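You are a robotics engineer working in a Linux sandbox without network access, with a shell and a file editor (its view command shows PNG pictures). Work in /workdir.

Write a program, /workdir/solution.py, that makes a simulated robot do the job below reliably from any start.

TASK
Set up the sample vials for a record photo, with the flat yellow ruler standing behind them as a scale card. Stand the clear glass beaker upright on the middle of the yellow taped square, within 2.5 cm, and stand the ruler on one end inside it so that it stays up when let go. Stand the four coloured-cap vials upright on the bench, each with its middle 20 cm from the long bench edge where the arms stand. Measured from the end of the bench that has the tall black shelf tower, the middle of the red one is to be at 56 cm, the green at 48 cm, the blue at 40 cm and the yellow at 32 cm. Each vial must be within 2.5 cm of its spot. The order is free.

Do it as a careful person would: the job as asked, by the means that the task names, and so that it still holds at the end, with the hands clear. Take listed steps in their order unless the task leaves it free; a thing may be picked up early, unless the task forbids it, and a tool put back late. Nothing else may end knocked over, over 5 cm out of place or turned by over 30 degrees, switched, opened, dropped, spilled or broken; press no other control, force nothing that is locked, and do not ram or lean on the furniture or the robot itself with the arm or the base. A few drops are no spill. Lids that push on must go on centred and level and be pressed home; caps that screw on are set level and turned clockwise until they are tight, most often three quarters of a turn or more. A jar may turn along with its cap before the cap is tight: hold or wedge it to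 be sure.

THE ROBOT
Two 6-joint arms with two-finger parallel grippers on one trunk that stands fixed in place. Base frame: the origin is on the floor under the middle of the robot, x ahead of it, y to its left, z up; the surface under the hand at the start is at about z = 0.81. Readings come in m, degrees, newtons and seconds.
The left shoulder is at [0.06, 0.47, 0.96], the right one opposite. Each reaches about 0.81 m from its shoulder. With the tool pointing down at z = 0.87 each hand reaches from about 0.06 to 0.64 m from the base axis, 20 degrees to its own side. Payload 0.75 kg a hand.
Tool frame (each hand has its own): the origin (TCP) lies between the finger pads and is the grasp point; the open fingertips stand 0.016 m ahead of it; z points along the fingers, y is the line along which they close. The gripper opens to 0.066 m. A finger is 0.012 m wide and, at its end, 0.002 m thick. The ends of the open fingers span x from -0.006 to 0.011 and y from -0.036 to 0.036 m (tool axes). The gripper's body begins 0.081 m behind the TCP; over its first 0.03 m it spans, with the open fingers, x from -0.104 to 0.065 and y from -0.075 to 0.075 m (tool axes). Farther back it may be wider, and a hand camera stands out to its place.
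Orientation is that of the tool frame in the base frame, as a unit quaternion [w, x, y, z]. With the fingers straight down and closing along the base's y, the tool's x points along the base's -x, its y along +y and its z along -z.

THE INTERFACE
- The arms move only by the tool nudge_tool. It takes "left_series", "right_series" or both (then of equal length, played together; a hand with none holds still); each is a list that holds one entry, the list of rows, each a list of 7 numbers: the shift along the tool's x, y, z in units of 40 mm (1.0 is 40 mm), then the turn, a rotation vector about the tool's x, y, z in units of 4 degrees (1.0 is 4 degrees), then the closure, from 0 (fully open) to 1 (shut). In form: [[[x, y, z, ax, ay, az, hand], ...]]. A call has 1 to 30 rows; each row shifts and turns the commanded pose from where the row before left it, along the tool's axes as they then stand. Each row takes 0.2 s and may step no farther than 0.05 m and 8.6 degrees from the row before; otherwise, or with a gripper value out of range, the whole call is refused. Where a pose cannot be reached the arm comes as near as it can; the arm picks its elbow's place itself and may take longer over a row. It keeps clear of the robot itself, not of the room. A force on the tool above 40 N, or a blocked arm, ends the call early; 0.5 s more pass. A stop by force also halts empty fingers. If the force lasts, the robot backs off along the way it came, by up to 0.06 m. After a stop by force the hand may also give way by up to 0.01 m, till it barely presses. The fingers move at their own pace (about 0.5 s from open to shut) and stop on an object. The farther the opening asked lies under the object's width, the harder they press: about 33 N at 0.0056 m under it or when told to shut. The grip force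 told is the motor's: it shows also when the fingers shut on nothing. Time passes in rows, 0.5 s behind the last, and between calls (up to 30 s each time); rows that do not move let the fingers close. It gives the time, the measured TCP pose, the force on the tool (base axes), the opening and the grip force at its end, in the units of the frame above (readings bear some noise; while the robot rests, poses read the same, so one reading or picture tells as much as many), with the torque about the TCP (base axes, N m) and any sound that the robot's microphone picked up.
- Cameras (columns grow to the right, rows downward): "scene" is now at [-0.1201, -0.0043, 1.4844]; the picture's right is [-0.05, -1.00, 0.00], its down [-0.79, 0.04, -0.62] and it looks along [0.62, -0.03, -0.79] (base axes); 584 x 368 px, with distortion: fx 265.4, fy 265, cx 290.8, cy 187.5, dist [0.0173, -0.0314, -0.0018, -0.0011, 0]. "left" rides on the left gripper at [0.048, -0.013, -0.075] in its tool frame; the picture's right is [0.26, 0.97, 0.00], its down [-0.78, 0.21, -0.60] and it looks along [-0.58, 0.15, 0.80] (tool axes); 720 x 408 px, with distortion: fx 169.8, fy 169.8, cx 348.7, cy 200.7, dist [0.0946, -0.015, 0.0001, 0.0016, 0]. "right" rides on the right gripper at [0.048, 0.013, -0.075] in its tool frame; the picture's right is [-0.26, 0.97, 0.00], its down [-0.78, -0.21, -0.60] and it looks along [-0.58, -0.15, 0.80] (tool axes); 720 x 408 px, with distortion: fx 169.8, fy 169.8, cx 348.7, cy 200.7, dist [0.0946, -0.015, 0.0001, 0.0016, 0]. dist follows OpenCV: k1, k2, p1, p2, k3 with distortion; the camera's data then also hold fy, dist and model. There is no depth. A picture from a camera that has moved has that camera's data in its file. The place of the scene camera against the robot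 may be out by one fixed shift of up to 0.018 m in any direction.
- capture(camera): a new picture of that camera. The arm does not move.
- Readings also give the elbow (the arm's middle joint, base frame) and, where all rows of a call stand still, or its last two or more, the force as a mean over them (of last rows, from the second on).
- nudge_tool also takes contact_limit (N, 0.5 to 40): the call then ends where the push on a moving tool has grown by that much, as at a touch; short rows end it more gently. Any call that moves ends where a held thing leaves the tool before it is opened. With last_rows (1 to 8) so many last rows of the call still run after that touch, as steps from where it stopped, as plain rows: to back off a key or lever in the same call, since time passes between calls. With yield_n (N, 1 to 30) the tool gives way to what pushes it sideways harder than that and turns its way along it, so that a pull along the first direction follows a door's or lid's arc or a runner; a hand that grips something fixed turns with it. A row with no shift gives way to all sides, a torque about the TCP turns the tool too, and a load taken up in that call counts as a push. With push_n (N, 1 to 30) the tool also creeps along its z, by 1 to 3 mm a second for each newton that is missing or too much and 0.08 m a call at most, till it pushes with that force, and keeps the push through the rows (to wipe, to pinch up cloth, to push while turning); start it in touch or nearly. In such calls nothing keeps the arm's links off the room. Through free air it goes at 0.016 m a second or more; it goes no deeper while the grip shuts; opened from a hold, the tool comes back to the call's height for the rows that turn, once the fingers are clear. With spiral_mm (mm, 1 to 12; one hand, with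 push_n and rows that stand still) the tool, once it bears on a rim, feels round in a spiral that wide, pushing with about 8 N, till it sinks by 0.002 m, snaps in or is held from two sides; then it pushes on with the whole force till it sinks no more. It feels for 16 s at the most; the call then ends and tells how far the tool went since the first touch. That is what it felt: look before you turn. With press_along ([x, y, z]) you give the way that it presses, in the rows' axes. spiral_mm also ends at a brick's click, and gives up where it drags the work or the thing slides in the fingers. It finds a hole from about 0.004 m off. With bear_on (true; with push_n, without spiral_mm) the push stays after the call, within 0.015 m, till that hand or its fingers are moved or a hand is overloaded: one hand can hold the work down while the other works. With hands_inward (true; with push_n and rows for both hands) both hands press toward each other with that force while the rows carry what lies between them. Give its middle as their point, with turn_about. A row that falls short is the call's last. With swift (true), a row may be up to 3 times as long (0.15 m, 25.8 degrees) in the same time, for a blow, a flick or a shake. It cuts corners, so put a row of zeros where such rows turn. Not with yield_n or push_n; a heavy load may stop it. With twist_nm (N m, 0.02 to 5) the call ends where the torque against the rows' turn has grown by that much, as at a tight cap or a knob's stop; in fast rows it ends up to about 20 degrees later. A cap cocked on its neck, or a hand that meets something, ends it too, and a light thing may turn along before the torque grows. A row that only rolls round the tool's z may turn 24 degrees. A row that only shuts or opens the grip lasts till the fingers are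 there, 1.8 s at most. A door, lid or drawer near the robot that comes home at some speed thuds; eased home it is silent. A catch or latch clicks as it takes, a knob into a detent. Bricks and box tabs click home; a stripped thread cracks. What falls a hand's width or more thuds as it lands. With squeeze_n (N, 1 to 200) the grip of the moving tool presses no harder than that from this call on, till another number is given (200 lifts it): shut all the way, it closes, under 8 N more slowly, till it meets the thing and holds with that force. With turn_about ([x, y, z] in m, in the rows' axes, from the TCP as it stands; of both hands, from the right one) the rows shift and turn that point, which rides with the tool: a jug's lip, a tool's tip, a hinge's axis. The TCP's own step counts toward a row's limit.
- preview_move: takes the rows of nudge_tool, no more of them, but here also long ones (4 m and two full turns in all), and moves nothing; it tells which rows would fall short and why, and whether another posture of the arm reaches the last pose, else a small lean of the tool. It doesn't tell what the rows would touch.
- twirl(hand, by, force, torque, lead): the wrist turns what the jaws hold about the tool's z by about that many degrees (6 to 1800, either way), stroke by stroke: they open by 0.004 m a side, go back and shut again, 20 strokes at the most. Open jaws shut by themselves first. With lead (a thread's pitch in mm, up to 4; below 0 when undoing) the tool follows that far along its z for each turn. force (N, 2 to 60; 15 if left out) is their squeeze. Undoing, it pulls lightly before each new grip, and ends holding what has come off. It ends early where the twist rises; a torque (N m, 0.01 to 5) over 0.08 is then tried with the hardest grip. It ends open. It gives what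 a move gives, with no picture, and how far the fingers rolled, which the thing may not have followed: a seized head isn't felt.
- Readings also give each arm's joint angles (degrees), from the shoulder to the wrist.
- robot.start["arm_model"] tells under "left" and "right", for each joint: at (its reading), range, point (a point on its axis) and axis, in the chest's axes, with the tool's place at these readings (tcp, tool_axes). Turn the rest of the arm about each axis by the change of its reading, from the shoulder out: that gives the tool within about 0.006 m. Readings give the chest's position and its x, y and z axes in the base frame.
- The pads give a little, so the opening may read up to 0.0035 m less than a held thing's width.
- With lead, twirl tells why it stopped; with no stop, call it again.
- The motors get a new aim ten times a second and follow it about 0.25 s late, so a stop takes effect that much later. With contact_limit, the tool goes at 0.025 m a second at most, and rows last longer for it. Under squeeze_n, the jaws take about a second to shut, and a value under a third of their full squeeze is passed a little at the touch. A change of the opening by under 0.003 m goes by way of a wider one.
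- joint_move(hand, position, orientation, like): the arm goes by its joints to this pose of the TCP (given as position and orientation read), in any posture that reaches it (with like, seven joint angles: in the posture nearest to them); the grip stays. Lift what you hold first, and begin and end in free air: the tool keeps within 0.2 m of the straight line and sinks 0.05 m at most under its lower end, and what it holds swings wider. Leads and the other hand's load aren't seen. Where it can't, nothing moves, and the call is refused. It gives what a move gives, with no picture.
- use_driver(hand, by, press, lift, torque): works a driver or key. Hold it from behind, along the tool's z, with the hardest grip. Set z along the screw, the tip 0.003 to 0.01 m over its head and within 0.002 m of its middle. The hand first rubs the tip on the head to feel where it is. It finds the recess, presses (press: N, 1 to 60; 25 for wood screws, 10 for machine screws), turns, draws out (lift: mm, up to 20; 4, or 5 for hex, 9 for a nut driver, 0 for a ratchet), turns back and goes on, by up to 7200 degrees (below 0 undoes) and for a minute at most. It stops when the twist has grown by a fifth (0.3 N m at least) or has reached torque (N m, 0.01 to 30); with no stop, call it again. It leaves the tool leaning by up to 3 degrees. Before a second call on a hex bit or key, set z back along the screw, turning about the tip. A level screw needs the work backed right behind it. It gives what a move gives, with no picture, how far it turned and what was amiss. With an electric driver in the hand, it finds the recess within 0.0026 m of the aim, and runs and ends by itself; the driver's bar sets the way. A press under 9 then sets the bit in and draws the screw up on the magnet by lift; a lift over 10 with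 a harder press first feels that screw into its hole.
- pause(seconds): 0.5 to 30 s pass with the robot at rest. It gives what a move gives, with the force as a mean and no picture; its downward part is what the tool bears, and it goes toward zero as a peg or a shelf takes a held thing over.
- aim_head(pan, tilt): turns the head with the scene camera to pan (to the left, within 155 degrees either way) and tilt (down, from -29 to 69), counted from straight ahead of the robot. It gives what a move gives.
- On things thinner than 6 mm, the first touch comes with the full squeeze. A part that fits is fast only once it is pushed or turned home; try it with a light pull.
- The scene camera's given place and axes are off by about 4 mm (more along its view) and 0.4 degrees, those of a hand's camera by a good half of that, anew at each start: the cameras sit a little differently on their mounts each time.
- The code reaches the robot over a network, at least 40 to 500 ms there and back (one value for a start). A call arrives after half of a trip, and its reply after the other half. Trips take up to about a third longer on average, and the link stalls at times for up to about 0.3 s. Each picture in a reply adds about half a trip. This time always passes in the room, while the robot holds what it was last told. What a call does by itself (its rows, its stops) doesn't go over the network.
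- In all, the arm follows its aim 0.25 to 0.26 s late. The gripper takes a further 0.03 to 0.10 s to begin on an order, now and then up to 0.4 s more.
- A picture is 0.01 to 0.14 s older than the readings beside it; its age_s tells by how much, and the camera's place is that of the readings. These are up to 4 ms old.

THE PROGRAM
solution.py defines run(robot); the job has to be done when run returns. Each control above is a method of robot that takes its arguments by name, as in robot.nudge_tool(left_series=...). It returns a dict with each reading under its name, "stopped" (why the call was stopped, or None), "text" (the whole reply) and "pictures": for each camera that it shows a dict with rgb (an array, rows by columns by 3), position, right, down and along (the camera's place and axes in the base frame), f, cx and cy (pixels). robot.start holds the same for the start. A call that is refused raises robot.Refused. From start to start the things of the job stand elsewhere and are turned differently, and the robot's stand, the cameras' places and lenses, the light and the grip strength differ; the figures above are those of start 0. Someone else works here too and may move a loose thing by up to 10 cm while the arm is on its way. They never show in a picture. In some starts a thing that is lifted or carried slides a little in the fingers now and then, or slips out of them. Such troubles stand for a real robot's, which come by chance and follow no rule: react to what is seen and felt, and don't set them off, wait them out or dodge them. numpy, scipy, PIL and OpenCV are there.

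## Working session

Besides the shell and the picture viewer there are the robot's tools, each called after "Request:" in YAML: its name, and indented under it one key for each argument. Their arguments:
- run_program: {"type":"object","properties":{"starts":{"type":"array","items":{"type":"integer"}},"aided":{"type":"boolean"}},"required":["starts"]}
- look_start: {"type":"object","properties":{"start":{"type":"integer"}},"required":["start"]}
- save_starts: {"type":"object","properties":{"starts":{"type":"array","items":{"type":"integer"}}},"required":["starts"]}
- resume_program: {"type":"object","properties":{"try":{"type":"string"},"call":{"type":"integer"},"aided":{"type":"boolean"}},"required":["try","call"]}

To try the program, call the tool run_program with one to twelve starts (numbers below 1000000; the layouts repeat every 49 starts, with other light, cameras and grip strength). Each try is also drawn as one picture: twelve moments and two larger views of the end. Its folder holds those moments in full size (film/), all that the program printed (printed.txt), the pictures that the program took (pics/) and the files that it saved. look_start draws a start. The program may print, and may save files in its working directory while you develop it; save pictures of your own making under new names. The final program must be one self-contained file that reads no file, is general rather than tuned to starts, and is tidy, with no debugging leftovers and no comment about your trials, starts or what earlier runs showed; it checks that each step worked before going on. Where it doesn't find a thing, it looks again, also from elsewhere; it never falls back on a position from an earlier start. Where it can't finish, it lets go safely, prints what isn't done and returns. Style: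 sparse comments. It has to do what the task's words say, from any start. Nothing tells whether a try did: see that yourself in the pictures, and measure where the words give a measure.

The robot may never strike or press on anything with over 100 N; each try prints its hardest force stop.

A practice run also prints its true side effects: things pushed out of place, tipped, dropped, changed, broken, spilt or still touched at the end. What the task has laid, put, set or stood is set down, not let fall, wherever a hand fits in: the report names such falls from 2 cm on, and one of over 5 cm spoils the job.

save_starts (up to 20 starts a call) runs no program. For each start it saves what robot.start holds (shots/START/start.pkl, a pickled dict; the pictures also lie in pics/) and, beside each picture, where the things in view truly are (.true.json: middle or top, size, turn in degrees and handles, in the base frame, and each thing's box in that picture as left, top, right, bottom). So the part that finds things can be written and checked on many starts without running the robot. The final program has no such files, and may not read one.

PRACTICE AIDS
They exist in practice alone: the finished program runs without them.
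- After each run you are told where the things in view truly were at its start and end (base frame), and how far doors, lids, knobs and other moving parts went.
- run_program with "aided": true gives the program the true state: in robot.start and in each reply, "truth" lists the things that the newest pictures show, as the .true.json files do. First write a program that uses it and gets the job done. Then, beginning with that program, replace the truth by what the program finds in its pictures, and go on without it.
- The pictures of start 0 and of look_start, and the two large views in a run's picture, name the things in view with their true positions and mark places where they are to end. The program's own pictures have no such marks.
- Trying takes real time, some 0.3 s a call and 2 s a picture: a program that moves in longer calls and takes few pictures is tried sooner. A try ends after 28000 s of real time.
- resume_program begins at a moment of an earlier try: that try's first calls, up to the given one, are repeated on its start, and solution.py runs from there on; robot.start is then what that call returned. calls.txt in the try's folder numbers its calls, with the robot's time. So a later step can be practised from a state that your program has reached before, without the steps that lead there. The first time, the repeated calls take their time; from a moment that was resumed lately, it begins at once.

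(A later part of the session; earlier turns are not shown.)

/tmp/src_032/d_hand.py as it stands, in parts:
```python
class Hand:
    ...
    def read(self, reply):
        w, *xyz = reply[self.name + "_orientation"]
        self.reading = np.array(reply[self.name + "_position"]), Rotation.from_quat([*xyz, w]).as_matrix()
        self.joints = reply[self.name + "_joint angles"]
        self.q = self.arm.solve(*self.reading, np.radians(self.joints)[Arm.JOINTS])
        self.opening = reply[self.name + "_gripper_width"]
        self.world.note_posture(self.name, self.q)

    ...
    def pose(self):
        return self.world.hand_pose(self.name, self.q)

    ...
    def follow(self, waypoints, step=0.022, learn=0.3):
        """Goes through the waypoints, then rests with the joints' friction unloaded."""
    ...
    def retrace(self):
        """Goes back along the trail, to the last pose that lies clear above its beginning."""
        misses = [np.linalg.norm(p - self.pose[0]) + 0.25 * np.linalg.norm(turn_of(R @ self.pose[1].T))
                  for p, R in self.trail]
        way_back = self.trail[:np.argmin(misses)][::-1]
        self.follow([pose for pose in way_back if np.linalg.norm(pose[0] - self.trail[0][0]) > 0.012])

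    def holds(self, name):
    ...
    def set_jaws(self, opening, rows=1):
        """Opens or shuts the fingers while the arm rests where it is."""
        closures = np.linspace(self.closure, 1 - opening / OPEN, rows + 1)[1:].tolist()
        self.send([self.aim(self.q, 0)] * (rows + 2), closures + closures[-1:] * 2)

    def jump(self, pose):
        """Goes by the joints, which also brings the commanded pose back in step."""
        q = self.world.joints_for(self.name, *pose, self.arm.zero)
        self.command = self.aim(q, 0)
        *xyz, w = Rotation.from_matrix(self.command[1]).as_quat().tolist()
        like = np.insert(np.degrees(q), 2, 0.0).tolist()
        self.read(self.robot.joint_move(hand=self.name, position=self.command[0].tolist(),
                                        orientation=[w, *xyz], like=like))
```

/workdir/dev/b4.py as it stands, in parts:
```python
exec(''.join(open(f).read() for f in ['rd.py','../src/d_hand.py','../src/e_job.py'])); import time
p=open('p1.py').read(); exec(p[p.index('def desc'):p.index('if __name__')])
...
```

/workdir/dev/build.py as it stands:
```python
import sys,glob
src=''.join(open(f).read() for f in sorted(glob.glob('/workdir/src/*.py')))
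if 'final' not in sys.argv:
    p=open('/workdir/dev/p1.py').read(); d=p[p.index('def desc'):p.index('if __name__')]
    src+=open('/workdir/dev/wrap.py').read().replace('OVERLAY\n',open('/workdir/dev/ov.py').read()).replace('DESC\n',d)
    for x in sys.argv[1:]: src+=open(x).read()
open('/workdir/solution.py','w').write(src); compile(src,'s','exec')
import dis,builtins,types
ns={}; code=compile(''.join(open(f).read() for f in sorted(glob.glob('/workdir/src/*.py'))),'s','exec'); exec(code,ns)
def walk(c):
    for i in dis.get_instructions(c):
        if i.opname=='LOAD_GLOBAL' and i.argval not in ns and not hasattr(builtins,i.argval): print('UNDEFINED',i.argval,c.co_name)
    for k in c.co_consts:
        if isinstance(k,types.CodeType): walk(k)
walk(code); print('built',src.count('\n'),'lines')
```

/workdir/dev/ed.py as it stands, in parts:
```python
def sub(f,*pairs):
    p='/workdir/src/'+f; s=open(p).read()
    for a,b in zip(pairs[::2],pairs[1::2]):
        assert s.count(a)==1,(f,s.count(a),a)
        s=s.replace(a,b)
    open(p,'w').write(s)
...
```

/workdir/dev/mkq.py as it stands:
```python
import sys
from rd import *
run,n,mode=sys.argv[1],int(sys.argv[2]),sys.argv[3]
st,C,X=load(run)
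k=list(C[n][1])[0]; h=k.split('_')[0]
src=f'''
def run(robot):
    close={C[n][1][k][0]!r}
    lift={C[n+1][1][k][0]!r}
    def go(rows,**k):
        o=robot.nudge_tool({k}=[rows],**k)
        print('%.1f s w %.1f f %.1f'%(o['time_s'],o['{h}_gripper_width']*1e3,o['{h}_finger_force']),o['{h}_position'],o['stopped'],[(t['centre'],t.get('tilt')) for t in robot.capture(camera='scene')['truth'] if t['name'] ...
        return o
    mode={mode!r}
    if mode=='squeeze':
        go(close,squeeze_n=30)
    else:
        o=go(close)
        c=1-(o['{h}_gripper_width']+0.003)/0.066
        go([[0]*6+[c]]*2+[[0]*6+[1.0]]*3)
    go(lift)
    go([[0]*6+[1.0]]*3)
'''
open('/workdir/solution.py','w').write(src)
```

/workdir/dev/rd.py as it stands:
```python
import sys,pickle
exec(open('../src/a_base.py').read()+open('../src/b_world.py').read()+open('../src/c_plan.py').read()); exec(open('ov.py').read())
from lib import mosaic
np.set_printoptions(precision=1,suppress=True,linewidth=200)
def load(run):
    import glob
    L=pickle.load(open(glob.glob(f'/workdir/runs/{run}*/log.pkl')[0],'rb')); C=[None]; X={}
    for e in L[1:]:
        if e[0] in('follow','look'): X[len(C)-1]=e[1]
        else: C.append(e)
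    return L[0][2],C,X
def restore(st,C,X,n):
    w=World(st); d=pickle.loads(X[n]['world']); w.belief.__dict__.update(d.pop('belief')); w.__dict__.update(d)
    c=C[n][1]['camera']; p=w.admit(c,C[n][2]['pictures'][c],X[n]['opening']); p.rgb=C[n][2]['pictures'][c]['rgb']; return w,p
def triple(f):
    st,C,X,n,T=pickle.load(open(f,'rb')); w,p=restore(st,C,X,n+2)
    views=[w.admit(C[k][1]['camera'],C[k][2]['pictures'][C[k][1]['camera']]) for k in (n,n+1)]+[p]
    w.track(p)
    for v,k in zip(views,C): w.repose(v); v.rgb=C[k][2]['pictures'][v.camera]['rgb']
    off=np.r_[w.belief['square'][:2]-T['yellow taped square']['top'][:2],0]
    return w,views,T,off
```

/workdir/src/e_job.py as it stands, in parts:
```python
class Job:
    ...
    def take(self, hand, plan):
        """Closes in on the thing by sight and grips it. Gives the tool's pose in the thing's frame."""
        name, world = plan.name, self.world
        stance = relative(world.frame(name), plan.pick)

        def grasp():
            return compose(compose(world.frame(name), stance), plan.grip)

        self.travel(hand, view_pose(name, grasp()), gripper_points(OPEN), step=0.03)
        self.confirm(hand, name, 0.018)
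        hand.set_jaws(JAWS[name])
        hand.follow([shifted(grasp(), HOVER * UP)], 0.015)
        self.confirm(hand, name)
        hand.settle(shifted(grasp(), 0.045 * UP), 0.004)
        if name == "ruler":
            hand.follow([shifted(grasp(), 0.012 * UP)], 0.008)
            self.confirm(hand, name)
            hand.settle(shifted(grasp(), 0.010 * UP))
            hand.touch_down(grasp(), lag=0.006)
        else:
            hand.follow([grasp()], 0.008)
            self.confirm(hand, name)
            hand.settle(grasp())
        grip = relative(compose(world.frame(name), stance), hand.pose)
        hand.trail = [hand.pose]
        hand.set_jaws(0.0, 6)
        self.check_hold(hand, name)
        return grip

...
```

Request:
resume_program:
  try: "033_start148"
  call: 17
  aided: true

```text
start 148: the program ran to its end; ended at 50 s after 6 calls; force stops 0; side effects: beaker is still touched; picture: runs/034_start148/film.png
truly, at the start (base frame, m): sample vial middle [0.429, 0.205, 0.833], turned -17.0 degrees; black bench top [0.588, 0.165, 0.81], turned -90.0 degrees; sample vial middle [0.518, 0.198, 0.833], turned -54.0 degrees; lab beaker middle [0.576, -0.223, 0.857], turned -51.0 degrees; yellow taped square top [0.542, -0.01, 0.81], turned -90.0 degrees; ruler middle [0.342, 0.014, 0.811], turned 100.0 degrees; sample vial middle [0.407, -0.262, 0.833], turned -69.0 degrees; sample vial middle [0.482, -0.233, 0.833], turned -28.0 degrees; microplate lid middle [0.602, 0.14, 0.823], turned -90.0 degrees; microplate middle [0.602, 0.14, 0.817], turned -90.0 degrees
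truly, at the end (base frame, m): sample vial middle [0.429, 0.205, 0.833], turned -17.0 degrees; black bench top [0.588, 0.165, 0.81], turned -90.0 degrees; sample vial middle [0.518, 0.198, 0.833], turned -54.0 degrees; lab beaker middle [0.577, -0.222, 0.873], turned -54.0 degrees; yellow taped square top [0.542, -0.01, 0.81], turned -90.0 degrees; ruler middle [0.342, 0.014, 0.811], turned 100.0 degrees; sample vial middle [0.407, -0.262, 0.833], turned -69.0 degrees; sample vial middle [0.482, -0.233, 0.833], turned -28.0 degrees; microplate lid middle [0.602, 0.14, 0.823], turned -90.0 degrees; microplate middle [0.602, 0.14, 0.817], turned -90.0 degrees; microplate middle [0.61, 0.485, 0.817], turned -88.0 degrees; vial rack middle [0.615, 0.31, 0.824], turned -90.0 degrees; twenty gram test weight middle [0.61, 0.626, 0.827], turned -90.0 degrees
45.0 s w 7.1 f 4.2 [0.5539, -0.2095, 0.9072] None [([0.576, -0.223, 0.858], 0)]
47.8 s w 2.3 f 27.9 [0.5534, -0.2094, 0.9315] None [([0.577, -0.222, 0.873], 1)]
49.3 s w 2.3 f 28.2 [0.5535, -0.2093, 0.9317] None [([0.577, -0.222, 0.873], 1)]
```

```bash
cd /workdir/dev; cat x8.py | head -40; python3 mkq.py 033_start148 18 regrip
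```

```text
def _run(robot):
    job=Job(robot); w=job.world; job.prepare(); job.survey(); hand=job.hands['right']; pl=job.planner
    frame=w.frame('ruler'); out=collections.defaultdict(list)
    def grip(t):
        tilt=np.radians(t); axes=tool_axes(0.0,tilt); tip=np.array([0,0,FINGER[0,2]*np.sin(tilt)-RULER_T/2]); return (tip-TIP*axes[:,2],axes)
    pick=max(pl.variants('right','ruler',frame),key=lambda f:f[1][1,0]); stance=relative(frame,pick); T=[6]
    grasp=lambda:compose(compose(w.frame('ruler'),stance),grip(T[0]))
    job.travel(hand,view_pose('ruler',grasp()),gripper_points(OPEN),step=.03); job.confirm(hand,'ruler'); hand.set_jaws(.056)
    for k,(t,sq) in enumerate(METHODS):
        T[0]=t; before=w.ruler_pose(); res=''
        try:
            hand.follow([shifted(grasp(),.016*UP)],.012); job.confirm(hand,'ruler'); hand.settle(shifted(grasp(),.010*UP))
            before=w.ruler_pose(); hand.touch_down(grasp())
            hand.read(robot.nudge_tool(right_series=[[[0,0,0,0,0,0,hand.closure]]],squeeze_n=sq))
            hand.set_jaws(0,8); base=hand.pose; res='%.1f'%(hand.opening*1e3); w0=hand.opening
            if hand.holds('ruler'):
                hand.follow([shifted(base,.05*UP),shifted(base,.02*UP),shifted(base,.05*UP),shifted(base,.02*UP)],.008)
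                if not hand.holds('ruler'): raise Trouble('left')
                if abs(hand.opening-w0)>2e-4: res+='>%.1f'%(hand.opening*1e3)
                hand.touch_down(base)
        except Trouble as e: res+='LOST' if 'left' in str(e) else 'X'
        w.put_ruler(before,[.008,.008,.0002,.04,.001,.001]); hand.set_jaws(.056,4); out[t,sq].append(res)
    for k,v in out.items(): print(k,*v)
METHODS=[(0,200),(12,200),(0,10),(12,10)]*6
```

Request:
resume_program:
  try: "033_start148"
  call: 17
  aided: true

```text
start 148: the program ran to its end; ended at 52 s after 8 calls; force stops 0; side effects: beaker is still touched; picture: runs/035_start148/film.png
truly, at the start (base frame, m): sample vial middle [0.429, 0.205, 0.833], turned -17.0 degrees; black bench top [0.588, 0.165, 0.81], turned -90.0 degrees; sample vial middle [0.518, 0.198, 0.833], turned -54.0 degrees; lab beaker middle [0.576, -0.223, 0.857], turned -51.0 degrees; yellow taped square top [0.542, -0.01, 0.81], turned -90.0 degrees; ruler middle [0.342, 0.014, 0.811], turned 100.0 degrees; sample vial middle [0.407, -0.262, 0.833], turned -69.0 degrees; sample vial middle [0.482, -0.233, 0.833], turned -28.0 degrees; microplate lid middle [0.602, 0.14, 0.823], turned -90.0 degrees; microplate middle [0.602, 0.14, 0.817], turned -90.0 degrees
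truly, at the end (base frame, m): sample vial middle [0.429, 0.205, 0.833], turned -17.0 degrees; black bench top [0.588, 0.165, 0.81], turned -90.0 degrees; sample vial middle [0.518, 0.198, 0.833], turned -54.0 degrees; lab beaker middle [0.577, -0.223, 0.883], turned -53.0 degrees; yellow taped square top [0.542, -0.01, 0.81], turned -90.0 degrees; ruler middle [0.342, 0.014, 0.811], turned 100.0 degrees; sample vial middle [0.407, -0.262, 0.833], turned -69.0 degrees; sample vial middle [0.482, -0.233, 0.833], turned -28.0 degrees; microplate lid middle [0.602, 0.14, 0.823], turned -90.0 degrees; microplate middle [0.602, 0.14, 0.817], turned -90.0 degrees; microplate middle [0.61, 0.485, 0.817], turned -88.0 degrees; vial rack middle [0.615, 0.31, 0.824], turned -90.0 degrees; twenty gram test weight middle [0.61, 0.626, 0.827], turned -90.0 degrees
45.0 s w 7.0 f 4.1 [0.5542, -0.2096, 0.9073] None [([0.576, -0.223, 0.858], 0)]
47.2 s w 5.1 f 27.9 [0.5544, -0.2094, 0.9077] None [([0.577, -0.222, 0.858], 2)]
49.9 s w 5.1 f 27.5 [0.554, -0.2097, 0.932] None [([0.577, -0.223, 0.882], 1)]
51.4 s w 5.1 f 28.3 [0.554, -0.2096, 0.9322] None [([0.577, -0.223, 0.883], 2)]
```

```bash
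cd /workdir/dev; grep -h "jaws 0.0 ->" ../runs/0[23]*/trace.txt | awk '{w=$6; f=$7; k=(w<1?"empty":w<10?"beaker":w<25?"vial":"ruler"); b=int(f/5)*5; n[k" "b]++} END{for(k in n)print k,n[k]}' | sort -k1,1 -k2n;  grep "jaws 0.0 ->" ../runs/0[23]*/trace.txt | awk '$7>10 && $8<22' | head -20
python3 - <<'E'
from ed import *
sub('d_hand.py','''        self.opening = reply[self.name + "_gripper_width"]
''','''        self.opening, self.squeeze = reply[self.name + "_gripper_width"], reply[self.name + "_finger_force"]
''',
'''        way_back = self.trail[:np.argmin(misses)][::-1]
        self.follow([pose for pose in way_back if np.linalg.norm(pose[0] - self.trail[0][0]) > 0.012])
''','''        behind = [pose for pose in self.trail[:np.argmin(misses)] if np.linalg.norm(pose[0] - self.trail[0][0]) > 0.012]
        if behind:
            self.follow(behind[::-1])
''',
'''    def jump(self, pose):''','''    def shut(self):
        """Grips. A thing that shifts as the pads meet it is held but feebly, so that is gripped anew."""
        self.set_jaws(0.0, 6)
        for _ in range(2):
            if self.squeeze < 20 and self.opening > 0.001:
                self.set_jaws(self.opening + 0.003)
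                self.set_jaws(0.0)

    def jump(self, pose):''')
sub('e_job.py','hand.set_jaws(0.0, 6)','hand.shut()')
E
```

```text
beaker 0 8
beaker 5 24
beaker 10 9
beaker 15 2
beaker 20 6
beaker 25 6
beaker 30 16
empty 10 2
empty 15 12
empty 20 30
empty 25 3
ruler 20 5
ruler 25 14
ruler 30 53
vial 20 17
vial 25 35
vial 30 116
../runs/021_start67/trace.txt:  #168 l jaws 0.0 -> 13.2 20.5 [415.5 219.3 846.9]
../runs/029_start111/trace.txt:  #46 l jaws 0.0 -> 33.0 21.3 [311.5  87.4 829.8]
../runs/029_start111/trace.txt:  #75 r jaws 0.0 -> 33.2 20.7 [552.8 -70.7 828.7]
../runs/029_start111/trace.txt:  #100 l jaws 0.0 -> 33.0 20.6 [316.6 118.7 829.4]
../runs/029_start111/trace.txt:  #125 r jaws 0.0 -> 13.5 21.5 [ 367.2 -181.2  847.5]
../runs/029_start111/trace.txt:  #148 r jaws 0.0 -> 13.2 20.6 [ 457.3 -180.6  847.4]
../runs/029_start111/trace.txt:  #170 l jaws 0.0 -> 13.5 21.1 [487.7 230.6 848. ]
../runs/029_start111/trace.txt:  #192 l jaws 0.0 -> 13.6 21.2 [401.3 246.7 848.6]
```

```bash
cd /workdir/dev; python3 - <<'E'
from ed import *
sub('d_hand.py','self.squeeze < 20','self.squeeze < 18')
E
python3 build.py
```

```text
built 1750 lines
```

Request:
run_program:
  starts: [148,157,158,159,160,161,162,163,164,165,166]
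  aided: true

```text
start 148: the program ran to its end; ended at 338 s after 158 calls; force stops 0; side effects: none; picture: runs/036_start148/film.png
truly, at the start (base frame, m): sample vial middle [0.429, 0.205, 0.833], turned -17.0 degrees; black bench top [0.588, 0.165, 0.81], turned -90.0 degrees; sample vial middle [0.518, 0.198, 0.833], turned -54.0 degrees; lab beaker middle [0.576, -0.223, 0.857], turned -51.0 degrees; yellow taped square top [0.542, -0.01, 0.81], turned -90.0 degrees; ruler middle [0.342, 0.014, 0.811], turned 100.0 degrees; sample vial middle [0.407, -0.262, 0.833], turned -69.0 degrees; sample vial middle [0.482, -0.233, 0.833], turned -28.0 degrees; microplate lid middle [0.602, 0.14, 0.823], turned -90.0 degrees; microplate middle [0.602, 0.14, 0.817], turned -90.0 degrees
truly, at the end (base frame, m): sample vial middle [0.435, 0.116, 0.833], turned -25.0 degrees; black bench top [0.588, 0.165, 0.81], turned -90.0 degrees; sample vial middle [0.436, 0.036, 0.833], turned -84.0 degrees; lab beaker middle [0.538, -0.012, 0.857], turned -46.0 degrees; yellow taped square top [0.542, -0.01, 0.81], turned -90.0 degrees; ruler middle [0.586, -0.034, 0.952], turned 156.0 degrees; sample vial middle [0.436, -0.039, 0.833], turned -14.0 degrees; sample vial middle [0.437, -0.119, 0.833], turned -14.0 degrees; microplate middle [0.61, 0.485, 0.817], turned -88.0 degrees; vial rack middle [0.615, 0.31, 0.824], turned -90.0 degrees; twenty gram test weight middle [0.61, 0.626, 0.827], turned -90.0 degrees
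truly, parts that move: front clamp jaw slides from -1 (shut) to 3 (open) mm: -1.1 at the start, -1.1 to -1.1 on the way, -1.1 at the end; rear clamp jaw slides from -1 (shut) to 3 (open) mm: -1.1 at the start, -1.1 to -1.1 on the way, -1.1 at the end; clamp valve turns from 0 (shut) to 90 (open) degrees: 0 at the start, 0 to 0 on the way, 0 at the end; emergency stop slides from 0 (shut) to 6 (open) mm: 0 at the start, 0 to 0 on the way, 0 at the end; air pump switch turns from 0 (shut) to 90 (open) degrees: 0 at the start, 0 to 0 on the way, 0 at the end
everything is in place

start 157: the program ran to its end; ended at 460 s after 213 calls; force stops 0; side effects: none; picture: runs/036_start157/film.png
truly, at the start (base frame, m): sample vial middle [0.386, 0.19, 0.833], turned -63.0 degrees; black bench top [0.588, 0.165, 0.81], turned -90.0 degrees; sample vial middle [0.467, 0.155, 0.833], turned -49.0 degrees; lab beaker middle [0.553, -0.153, 0.857], turned -179.0 degrees; yellow taped square top [0.542, -0.01, 0.81], turned -90.0 degrees; ruler middle [0.321, 0.059, 0.811], turned 92.0 degrees; sample vial middle [0.367, -0.282, 0.833], turned -25.0 degrees; sample vial middle [0.434, -0.265, 0.833], turned 99.0 degrees; microplate lid middle [0.542, 0.104, 0.823], turned -90.0 degrees; microplate middle [0.542, 0.104, 0.817], turned -90.0 degrees; vial rack middle [0.555, 0.274, 0.824], turned -90.0 degrees
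truly, at the end (base frame, m): sample vial middle [0.438, 0.113, 0.833], turned -66.0 degrees; black bench top [0.588, 0.165, 0.81], turned -90.0 degrees; sample vial middle [0.436, 0.035, 0.833], turned -74.0 degrees; lab beaker middle [0.543, -0.015, 0.857], turned -179.0 degrees; yellow taped square top [0.542, -0.01, 0.81], turned -90.0 degrees; ruler middle [0.589, -0.038, 0.95], turned 154.0 degrees; sample vial middle [0.435, -0.045, 0.833], turned 28.0 degrees; sample vial middle [0.438, -0.124, 0.833], turned 113.0 degrees; microplate middle [0.55, 0.449, 0.817], turned -88.0 degrees; vial rack middle [0.555, 0.274, 0.824], turned -90.0 degrees; twenty gram test weight middle [0.55, 0.59, 0.827], turned -90.0 degrees; fifty gram test weight middle [0.55, 0.621, 0.831], turned -90.0 degrees; test weight stand middle [0.55, 0.624, 0.818], turned -90.0 degrees; hundred gram test weight middle [0.55, 0.656, 0.835], turned -90.0 degrees
truly, parts that move: front clamp jaw slides from -1 (shut) to 3 (open) mm: -1.1 at the start, -1.1 to -1.1 on the way, -1.1 at the end; rear clamp jaw slides from -1 (shut) to 3 (open) mm: -1.1 at the start, -1.1 to -1.1 on the way, -1.1 at the end; clamp valve turns from 0 (shut) to 90 (open) degrees: 0 at the start, 0 to 0 on the way, 0 at the end; air pump switch turns from 0 (shut) to 90 (open) degrees: 0 at the start, 0 to 0 on the way, 0 at the end; emergency stop slides from 0 (shut) to 6 (open) mm: 0 at the start, 0 to 0 on the way, 0 at the end
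ruler: the left arm was stopped: stopped in row 14 (left hand): the held thing left the tool; the commanded pose is now the measured one
ruler: the left arm was stopped: stopped in row 12 (left hand): the held thing left the tool; the commanded pose is now the measured one
ruler: the left arm was stopped: stopped in row 5 (left hand): the held thing left the tool; the commanded pose is now the measured one
everything is in place

start 158: the program ran to its end; ended at 322 s after 154 calls; force stops 0; side effects: none; picture: runs/036_start158/film.png
truly, at the start (base frame, m): sample vial middle [0.427, 0.046, 0.833], turned 111.0 degrees; black bench top [0.588, 0.015, 0.81], turned -90.0 degrees; sample vial middle [0.496, 0.038, 0.833], turned 172.0 degrees; lab beaker middle [0.707, -0.233, 0.857], turned 55.0 degrees; yellow taped square top [0.542, -0.16, 0.81], turned -90.0 degrees; ruler middle [0.336, -0.241, 0.811], turned -85.0 degrees; sample vial middle [0.404, -0.378, 0.833], turned 61.0 degrees; sample vial middle [0.486, -0.378, 0.833], turned 44.0 degrees; fifty gram test weight middle [0.612, 0.507, 0.831], turned -90.0 degrees; twenty gram test weight middle [0.612, 0.476, 0.827], turned -90.0 degrees; hundred gram test weight middle [0.612, 0.542, 0.835], turned -90.0 degrees; test weight stand middle [0.612, 0.51, 0.818], turned -90.0 degrees; microplate middle [0.612, 0.335, 0.817], turned -88.0 degrees; shaker heat dial middle [0.704, 0.443, 0.862], turned to -60.0 degrees (shut -60.0, open 60.0); shaker speed dial middle [0.704, 0.509, 0.862], turned to -60.0 degrees (shut -60.0, open 60.0); air pump switch middle [0.705, 0.378, 0.862], turned to 0.0 degrees (shut 0.0, open 90.0)
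truly, at the end (base frame, m): sample vial middle [0.434, -0.031, 0.833], turned 81.0 degrees; black bench top [0.588, 0.015, 0.81], turned -90.0 degrees; sample vial middle [0.435, -0.112, 0.833], turned 118.0 degrees; lab beaker middle [0.535, -0.17, 0.857], turned 76.0 degrees; yellow taped square top [0.542, -0.16, 0.81], turned -90.0 degrees; ruler middle [0.585, -0.169, 0.952], turned 179.0 degrees; sample vial middle [0.435, -0.191, 0.833], turned 109.0 degrees; sample vial middle [0.435, -0.271, 0.833], turned 59.0 degrees; twenty gram test weight middle [0.612, 0.476, 0.827], turned -90.0 degrees; fifty gram test weight middle [0.612, 0.507, 0.831], turned -90.0 degrees; microplate middle [0.612, 0.335, 0.817], turned -88.0 degrees; hundred gram test weight middle [0.612, 0.542, 0.835], turned -90.0 degrees; test weight stand middle [0.612, 0.51, 0.818], turned -90.0 degrees
truly, parts that move: shaker heat dial turns from -60 (shut) to 60 (open) degrees: -60 at the start, -60 to -60 on the way, -60 at the end; shaker speed dial turns from -60 (shut) to 60 (open) degrees: -60 at the start, -60 to -60 on the way, -60 at the end; air pump switch turns from 0 (shut) to 90 (open) degrees: 0 at the start, 0 to 0 on the way, 0 at the end; front clamp jaw slides from -1 (shut) to 3 (open) mm: -1.1 at the start, -1.1 to -1.1 on the way, -1.1 at the end; rear clamp jaw slides from -1 (shut) to 3 (open) mm: -1.1 at the start, -1.1 to -1.1 on the way, -1.1 at the end; clamp valve turns from 0 (shut) to 90 (open) degrees: 0 at the start, 0 to 0 on the way, 0 at the end; emergency stop slides from 0 (shut) to 6 (open) mm: 0 at the start, 0 to 0 on the way, 0 at the end
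everything is in place

start 159: the program ran to its end; ended at 409 s after 182 calls; force stops 0; side effects: none; picture: runs/036_start159/film.png
truly, at the start (base frame, m): sample vial middle [0.338, 0.305, 0.833], turned -96.0 degrees; black bench top [0.588, 0.265, 0.81], turned -90.0 degrees; sample vial middle [0.392, 0.296, 0.833], turned 136.0 degrees; lab beaker middle [0.558, -0.062, 0.857], turned -148.0 degrees; yellow taped square top [0.542, 0.09, 0.81], turned -90.0 degrees; ruler middle [0.287, 0.063, 0.811], turned 106.0 degrees; sample vial middle [0.308, -0.119, 0.833], turned -151.0 degrees; sample vial middle [0.396, -0.133, 0.833], turned 160.0 degrees; microplate lid middle [0.504, 0.24, 0.823], turned -90.0 degrees; microplate middle [0.504, 0.24, 0.817], turned -90.0 degrees; vial rack middle [0.517, 0.41, 0.824], turned -90.0 degrees
truly, at the end (base frame, m): sample vial middle [0.44, 0.215, 0.833], turned -99.0 degrees; black bench top [0.588, 0.265, 0.81], turned -90.0 degrees; sample vial middle [0.437, 0.135, 0.833], turned 107.0 degrees; lab beaker middle [0.54, 0.09, 0.857], turned -103.0 degrees; yellow taped square top [0.542, 0.09, 0.81], turned -90.0 degrees; ruler middle [0.59, 0.08, 0.951], turned 170.0 degrees; sample vial middle [0.435, 0.057, 0.833], turned -121.0 degrees; sample vial middle [0.439, -0.021, 0.833], turned -171.0 degrees; vial rack middle [0.517, 0.41, 0.824], turned -90.0 degrees; microplate lid middle [0.504, 0.24, 0.823], turned -90.0 degrees; microplate middle [0.504, 0.24, 0.817], turned -90.0 degrees; microplate middle [0.512, 0.585, 0.817], turned -88.0 degrees
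truly, parts that move: front clamp jaw slides from -1 (shut) to 3 (open) mm: -1.1 at the start, -1.1 to -1.1 on the way, -1.1 at the end; rear clamp jaw slides from -1 (shut) to 3 (open) mm: -1.1 at the start, -1.1 to -1.1 on the way, -1.1 at the end; clamp valve turns from 0 (shut) to 90 (open) degrees: 0 at the start, 0 to 0 on the way, 0 at the end
everything is in place

start 160: the program ran to its end; ended at 318 s after 155 calls; force stops 0; side effects: none; picture: runs/036_start160/film.png
truly, at the start (base frame, m): sample vial middle [0.399, 0.25, 0.833], turned -84.0 degrees; black bench top [0.588, 0.215, 0.81], turned -90.0 degrees; sample vial middle [0.486, 0.235, 0.833], turned -10.0 degrees; lab beaker middle [0.445, -0.049, 0.857], turned 78.0 degrees; yellow taped square top [0.542, 0.04, 0.81], turned -90.0 degrees; ruler middle [0.308, 0.091, 0.811], turned 91.0 degrees; sample vial middle [0.374, -0.178, 0.833], turned 78.0 degrees; sample vial middle [0.459, -0.174, 0.833], turned -51.0 degrees; microplate lid middle [0.58, 0.19, 0.823], turned -90.0 degrees; microplate middle [0.58, 0.19, 0.817], turned -90.0 degrees
truly, at the end (base frame, m): sample vial middle [0.435, 0.166, 0.833], turned -91.0 degrees; black bench top [0.588, 0.215, 0.81], turned -90.0 degrees; sample vial middle [0.433, 0.086, 0.833], turned -28.0 degrees; lab beaker middle [0.538, 0.038, 0.857], turned 86.0 degrees; yellow taped square top [0.542, 0.04, 0.81], turned -90.0 degrees; ruler middle [0.586, 0.026, 0.952], turned 164.0 degrees; sample vial middle [0.44, 0.013, 0.833], turned 112.0 degrees; sample vial middle [0.436, -0.071, 0.833], turned -41.0 degrees; vial rack middle [0.593, 0.36, 0.824], turned -90.0 degrees; microplate middle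 [0.588, 0.535, 0.817], turned -88.0 degrees; microplate lid middle [0.58, 0.19, 0.823], turned -90.0 degrees; microplate middle [0.58, 0.19, 0.817], turned -90.0 degrees
truly, parts that move: front clamp jaw slides from -1 (shut) to 3 (open) mm: -1.1 at the start, -1.1 to -1.1 on the way, -1.1 at the end; rear clamp jaw slides from -1 (shut) to 3 (open) mm: -1.1 at the start, -1.1 to -1.1 on the way, -1.1 at the end; clamp valve turns from 0 (shut) to 90 (open) degrees: 0 at the start, 0 to 0 on the way, 0 at the end; emergency stop slides from 0 (shut) to 6 (open) mm: 0 at the start, 0 to 0 on the way, 0 at the end; air pump switch turns from 0 (shut) to 90 (open) degrees: 0 at the start, 0 to 0 on the way, 0 at the end
everything is in place

start 161: the program ran to its end; ended at 333 s after 156 calls; force stops 0; side effects: none; picture: runs/036_start161/film.png
truly, at the start (base frame, m): sample vial middle [0.424, 0.185, 0.833], turned 17.0 degrees; black bench top [0.588, 0.165, 0.81], turned -90.0 degrees; sample vial middle [0.487, 0.149, 0.833], turned 153.0 degrees; lab beaker middle [0.601, -0.265, 0.857], turned 146.0 degrees; yellow taped square top [0.542, -0.01, 0.81], turned -90.0 degrees; ruler middle [0.328, 0.019, 0.811], turned -105.0 degrees; sample vial middle [0.385, -0.295, 0.833], turned 115.0 degrees; sample vial middle [0.458, -0.267, 0.833], turned -27.0 degrees; microplate lid middle [0.585, 0.14, 0.823], turned -90.0 degrees; microplate middle [0.585, 0.14, 0.817], turned -90.0 degrees
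truly, at the end (base frame, m): sample vial middle [0.434, 0.113, 0.833], turned 12.0 degrees; black bench top [0.588, 0.165, 0.81], turned -90.0 degrees; sample vial middle [0.434, 0.034, 0.833], turned 141.0 degrees; lab beaker middle [0.544, -0.014, 0.857], turned 154.0 degrees; yellow taped square top [0.542, -0.01, 0.81], turned -90.0 degrees; ruler middle [0.59, 0.006, 0.951], turned -156.0 degrees; sample vial middle [0.435, -0.045, 0.833], turned 146.0 degrees; sample vial middle [0.436, -0.123, 0.833], turned -10.0 degrees; microplate middle [0.593, 0.485, 0.817], turned -88.0 degrees; vial rack middle [0.598, 0.31, 0.824], turned -90.0 degrees; twenty gram test weight middle [0.593, 0.626, 0.827], turned -90.0 degrees
truly, parts that move: front clamp jaw slides from -1 (shut) to 3 (open) mm: -1.1 at the start, -1.1 to -1.1 on the way, -1.1 at the end; rear clamp jaw slides from -1 (shut) to 3 (open) mm: -1.1 at the start, -1.1 to -1.1 on the way, -1.1 at the end; clamp valve turns from 0 (shut) to 90 (open) degrees: 0 at the start, 0 to 0 on the way, 0 at the end; emergency stop slides from 0 (shut) to 6 (open) mm: 0 at the start, 0 to 0 on the way, 0 at the end; air pump switch turns from 0 (shut) to 90 (open) degrees: 0 at the start, 0 to 0 on the way, 0 at the end
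everything is in place

start 162: the program ran to its end; ended at 332 s after 157 calls; force stops 0; side effects: none; picture: runs/036_start162/film.png
truly, at the start (base frame, m): sample vial middle [0.422, 0.242, 0.833], turned -51.0 degrees; black bench top [0.588, 0.215, 0.81], turned -90.0 degrees; sample vial middle [0.506, 0.238, 0.833], turned -100.0 degrees; lab beaker middle [0.512, -0.044, 0.857], turned -77.0 degrees; yellow taped square top [0.542, 0.04, 0.81], turned -90.0 degrees; ruler middle [0.34, 0.04, 0.811], turned -90.0 degrees; sample vial middle [0.387, -0.225, 0.833], turned 85.0 degrees; sample vial middle [0.471, -0.248, 0.833], turned -39.0 degrees; microplate lid middle [0.592, 0.19, 0.823], turned -90.0 degrees; microplate middle [0.592, 0.19, 0.817], turned -90.0 degrees; vial rack middle [0.605, 0.36, 0.824], turned -90.0 degrees
truly, at the end (base frame, m): sample vial middle [0.435, 0.165, 0.833], turned -58.0 degrees; black bench top [0.588, 0.215, 0.81], turned -90.0 degrees; sample vial middle [0.436, 0.086, 0.833], turned -119.0 degrees; lab beaker middle [0.541, 0.042, 0.857], turned -62.0 degrees; yellow taped square top [0.542, 0.04, 0.81], turned -90.0 degrees; ruler middle [0.59, 0.027, 0.952], turned -16.0 degrees; sample vial middle [0.437, 0.005, 0.833], turned 123.0 degrees; sample vial middle [0.437, -0.073, 0.833], turned -20.0 degrees; vial rack middle [0.605, 0.36, 0.824], turned -90.0 degrees; microplate middle [0.6, 0.535, 0.817], turned -88.0 degrees; microplate lid middle [0.592, 0.19, 0.823], turned -90.0 degrees; microplate middle [0.592, 0.19, 0.817], turned -90.0 degrees
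truly, parts that move: front clamp jaw slides from -1 (shut) to 3 (open) mm: -1.1 at the start, -1.1 to -1.1 on the way, -1.1 at the end; rear clamp jaw slides from -1 (shut) to 3 (open) mm: -1.1 at the start, -1.1 to -1.1 on the way, -1.1 at the end; clamp valve turns from 0 (shut) to 90 (open) degrees: 0 at the start, 0 to 0 on the way, 0 at the end; emergency stop slides from 0 (shut) to 6 (open) mm: 0 at the start, 0 to 0 on the way, 0 at the end; air pump switch turns from 0 (shut) to 90 (open) degrees: 0 at the start, 0 to 0 on the way, 0 at the end
everything is in place

start 163: the program ran to its end; ended at 312 s after 154 calls; force stops 0; side effects: none; picture: runs/036_start163/film.png
truly, at the start (base frame, m): sample vial middle [0.391, 0.291, 0.833], turned -92.0 degrees; black bench top [0.588, 0.215, 0.81], turned -90.0 degrees; sample vial middle [0.476, 0.267, 0.833], turned -78.0 degrees; lab beaker middle [0.519, -0.028, 0.857], turned 124.0 degrees; yellow taped square top [0.542, 0.04, 0.81], turned -90.0 degrees; ruler middle [0.318, 0.029, 0.811], turned -63.0 degrees; sample vial middle [0.364, -0.141, 0.833], turned -29.0 degrees; sample vial middle [0.444, -0.163, 0.833], turned -139.0 degrees; microplate lid middle [0.569, 0.19, 0.823], turned -90.0 degrees; microplate middle [0.569, 0.19, 0.817], turned -90.0 degrees
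truly, at the end (base frame, m): sample vial middle [0.436, 0.164, 0.833], turned -115.0 degrees; black bench top [0.588, 0.215, 0.81], turned -90.0 degrees; sample vial middle [0.437, 0.084, 0.833], turned -98.0 degrees; lab beaker middle [0.542, 0.031, 0.857], turned 137.0 degrees; yellow taped square top [0.542, 0.04, 0.81], turned -90.0 degrees; ruler middle [0.593, 0.019, 0.95], turned -13.0 degrees; sample vial middle [0.435, 0.004, 0.833], turned 1.0 degrees; sample vial middle [0.437, -0.077, 0.833], turned -131.0 degrees; vial rack middle [0.582, 0.36, 0.824], turned -90.0 degrees; microplate middle [0.577, 0.535, 0.817], turned -88.0 degrees; microplate lid middle [0.569, 0.19, 0.823], turned -90.0 degrees; microplate middle [0.569, 0.19, 0.817], turned -90.0 degrees
truly, parts that move: front clamp jaw slides from -1 (shut) to 3 (open) mm: -1.1 at the start, -1.1 to -1.1 on the way, -1.1 at the end; rear clamp jaw slides from -1 (shut) to 3 (open) mm: -1.1 at the start, -1.1 to -1.1 on the way, -1.1 at the end; clamp valve turns from 0 (shut) to 90 (open) degrees: 0 at the start, 0 to 0 on the way, 0 at the end; air pump switch turns from 0 (shut) to 90 (open) degrees: 0 at the start, 0 to 0 on the way, 0 at the end; emergency stop slides from 0 (shut) to 6 (open) mm: 0 at the start, 0 to 0 on the way, 0 at the end
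everything is in place

start 164: the program ran to its end; ended at 445 s after 201 calls; force stops 0; side effects: none; picture: runs/036_start164/film.png
truly, at the start (base frame, m): sample vial middle [0.339, 0.297, 0.833], turned 32.0 degrees; black bench top [0.588, 0.215, 0.81], turned -90.0 degrees; sample vial middle [0.413, 0.265, 0.833], turned 156.0 degrees; lab beaker middle [0.629, -0.122, 0.857], turned 159.0 degrees; yellow taped square top [0.542, 0.04, 0.81], turned -90.0 degrees; ruler middle [0.288, 0.083, 0.811], turned 82.0 degrees; sample vial middle [0.341, -0.191, 0.833], turned 56.0 degrees; sample vial middle [0.382, -0.192, 0.833], turned -135.0 degrees; microplate lid middle [0.513, 0.19, 0.823], turned -90.0 degrees; microplate middle [0.513, 0.19, 0.817], turned -90.0 degrees; vial rack middle [0.526, 0.36, 0.824], turned -90.0 degrees
truly, at the end (base frame, m): sample vial middle [0.435, 0.163, 0.833], turned 24.0 degrees; black bench top [0.588, 0.215, 0.81], turned -90.0 degrees; sample vial middle [0.435, 0.082, 0.833], turned 141.0 degrees; lab beaker middle [0.546, 0.032, 0.857], turned 170.0 degrees; yellow taped square top [0.542, 0.04, 0.81], turned -90.0 degrees; ruler middle [0.594, 0.021, 0.951], turned 167.0 degrees; sample vial middle [0.434, 0.003, 0.833], turned 99.0 degrees; sample vial middle [0.433, -0.074, 0.833], turned -128.0 degrees; vial rack middle [0.526, 0.36, 0.824], turned -90.0 degrees; microplate middle [0.521, 0.535, 0.817], turned -88.0 degrees; microplate lid middle [0.513, 0.19, 0.823], turned -90.0 degrees; microplate middle [0.513, 0.19, 0.817], turned -90.0 degrees; fifty gram test weight middle [0.521, 0.707, 0.831], turned -90.0 degrees; test weight stand middle [0.521, 0.71,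 0.818], turned -90.0 degrees
truly, parts that move: front clamp jaw slides from -1 (shut) to 3 (open) mm: -1.1 at the start, -1.1 to -1.1 on the way, -1.1 at the end; rear clamp jaw slides from -1 (shut) to 3 (open) mm: -1.1 at the start, -1.1 to -1.1 on the way, -1.1 at the end; clamp valve turns from 0 (shut) to 90 (open) degrees: 0 at the start, 0 to 0 on the way, 0 at the end; air pump switch turns from 0 (shut) to 90 (open) degrees: 0 at the start, 0 to 0 on the way, 0 at the end; emergency stop slides from 0 (shut) to 6 (open) mm: 0 at the start, 0 to 0 on the way, 0 at the end
ruler: the left arm was stopped: stopped in row 15 (left hand): the held thing left the tool; the commanded pose is now the measured one
everything is in place

start 165: the program ran to its end; ended at 309 s after 153 calls; force stops 0; side effects: none; picture: runs/036_start165/film.png
truly, at the start (base frame, m): sample vial middle [0.362, 0.244, 0.833], turned -164.0 degrees; black bench top [0.588, 0.165, 0.81], turned -90.0 degrees; sample vial middle [0.42, 0.219, 0.833], turned -121.0 degrees; lab beaker middle [0.633, -0.205, 0.857], turned 176.0 degrees; yellow taped square top [0.542, -0.01, 0.81], turned -90.0 degrees; ruler middle [0.279, 0.044, 0.811], turned -87.0 degrees; sample vial middle [0.343, -0.259, 0.833], turned 29.0 degrees; sample vial middle [0.387, -0.253, 0.833], turned -54.0 degrees; microplate lid middle [0.521, 0.14, 0.823], turned -90.0 degrees; microplate middle [0.521, 0.14, 0.817], turned -90.0 degrees; vial rack middle [0.534, 0.31, 0.824], turned -90.0 degrees
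truly, at the end (base frame, m): sample vial middle [0.436, 0.116, 0.833], turned 177.0 degrees; black bench top [0.588, 0.165, 0.81], turned -90.0 degrees; sample vial middle [0.436, 0.035, 0.833], turned -159.0 degrees; lab beaker middle [0.547, -0.016, 0.857], turned -156.0 degrees; yellow taped square top [0.542, -0.01, 0.81], turned -90.0 degrees; ruler middle [0.592, -0.037, 0.951], turned -25.0 degrees; sample vial middle [0.441, -0.043, 0.833], turned 80.0 degrees; sample vial middle [0.441, -0.125, 0.833], turned -34.0 degrees; microplate middle [0.529, 0.485, 0.817], turned -88.0 degrees; vial rack middle [0.534, 0.31, 0.824], turned -90.0 degrees; twenty gram test weight middle [0.529, 0.626, 0.827], turned -90.0 degrees; fifty gram test weight middle [0.529, 0.657, 0.831], turned -90.0 degrees; test weight stand middle [0.529, 0.66, 0.818], turned -90.0 degrees; microplate lid middle [0.521, 0.14, 0.823], turned -90.0 degrees; microplate middle [0.521, 0.14, 0.817], turned -90.0 degrees
truly, parts that move: front clamp jaw slides from -1 (shut) to 3 (open) mm: -1.1 at the start, -1.1 to -1.1 on the way, -1.1 at the end; rear clamp jaw slides from -1 (shut) to 3 (open) mm: -1.1 at the start, -1.1 to -1.1 on the way, -1.1 at the end; clamp valve turns from 0 (shut) to 90 (open) degrees: 0 at the start, 0 to 0 on the way, 0 at the end; air pump switch turns from 0 (shut) to 90 (open) degrees: 0 at the start, 0 to 0 on the way, 0 at the end; emergency stop slides from 0 (shut) to 6 (open) mm: 0 at the start, 0 to 0 on the way, 0 at the end
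everything is in place

start 166: the program ran to its end; ended at 362 s after 159 calls; force stops 0; side effects: none; picture: runs/036_start166/film.png
truly, at the start (base frame, m): sample vial middle [0.409, 0.28, 0.833], turned -90.0 degrees; black bench top [0.588, 0.215, 0.81], turned -90.0 degrees; sample vial middle [0.491, 0.235, 0.833], turned -41.0 degrees; lab beaker middle [0.56, -0.146, 0.857], turned 158.0 degrees; yellow taped square top [0.542, 0.04, 0.81], turned -90.0 degrees; ruler middle [0.312, 0.077, 0.811], turned 62.0 degrees; sample vial middle [0.387, -0.199, 0.833], turned -71.0 degrees; sample vial middle [0.463, -0.22, 0.833], turned 126.0 degrees; microplate lid middle [0.581, 0.19, 0.823], turned -90.0 degrees
truly, at the end (base frame, m): sample vial middle [0.436, 0.162, 0.833], turned -101.0 degrees; black bench top [0.588, 0.215, 0.81], turned -90.0 degrees; sample vial middle [0.437, 0.081, 0.833], turned -58.0 degrees; lab beaker middle [0.545, 0.035, 0.857], turned 157.0 degrees; yellow taped square top [0.542, 0.04, 0.81], turned -90.0 degrees; ruler middle [0.594, 0.025, 0.952], turned 168.0 degrees; sample vial middle [0.437, 0.004, 0.833], turned -35.0 degrees; sample vial middle [0.434, -0.077, 0.833], turned 141.0 degrees; vial rack middle [0.594, 0.36, 0.824], turned -90.0 degrees; microplate middle [0.589, 0.535, 0.817], turned -88.0 degrees; microplate lid middle [0.581, 0.19, 0.823], turned -90.0 degrees; microplate middle [0.581, 0.19, 0.817], turned -90.0 degrees
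truly, parts that move: front clamp jaw slides from -1 (shut) to 3 (open) mm: -1.1 at the start, -1.1 to -1.1 on the way, -1.1 at the end; rear clamp jaw slides from -1 (shut) to 3 (open) mm: -1.1 at the start, -1.1 to -1.1 on the way, -1.1 at the end; clamp valve turns from 0 (shut) to 90 (open) degrees: 0 at the start, 0 to 0 on the way, 0 at the end; emergency stop slides from 0 (shut) to 6 (open) mm: 0 at the start, 0 to 0 on the way, 0 at the end; air pump switch turns from 0 (shut) to 90 (open) degrees: 0 at the start, 0 to 0 on the way, 0 at the end
everything is in place
```

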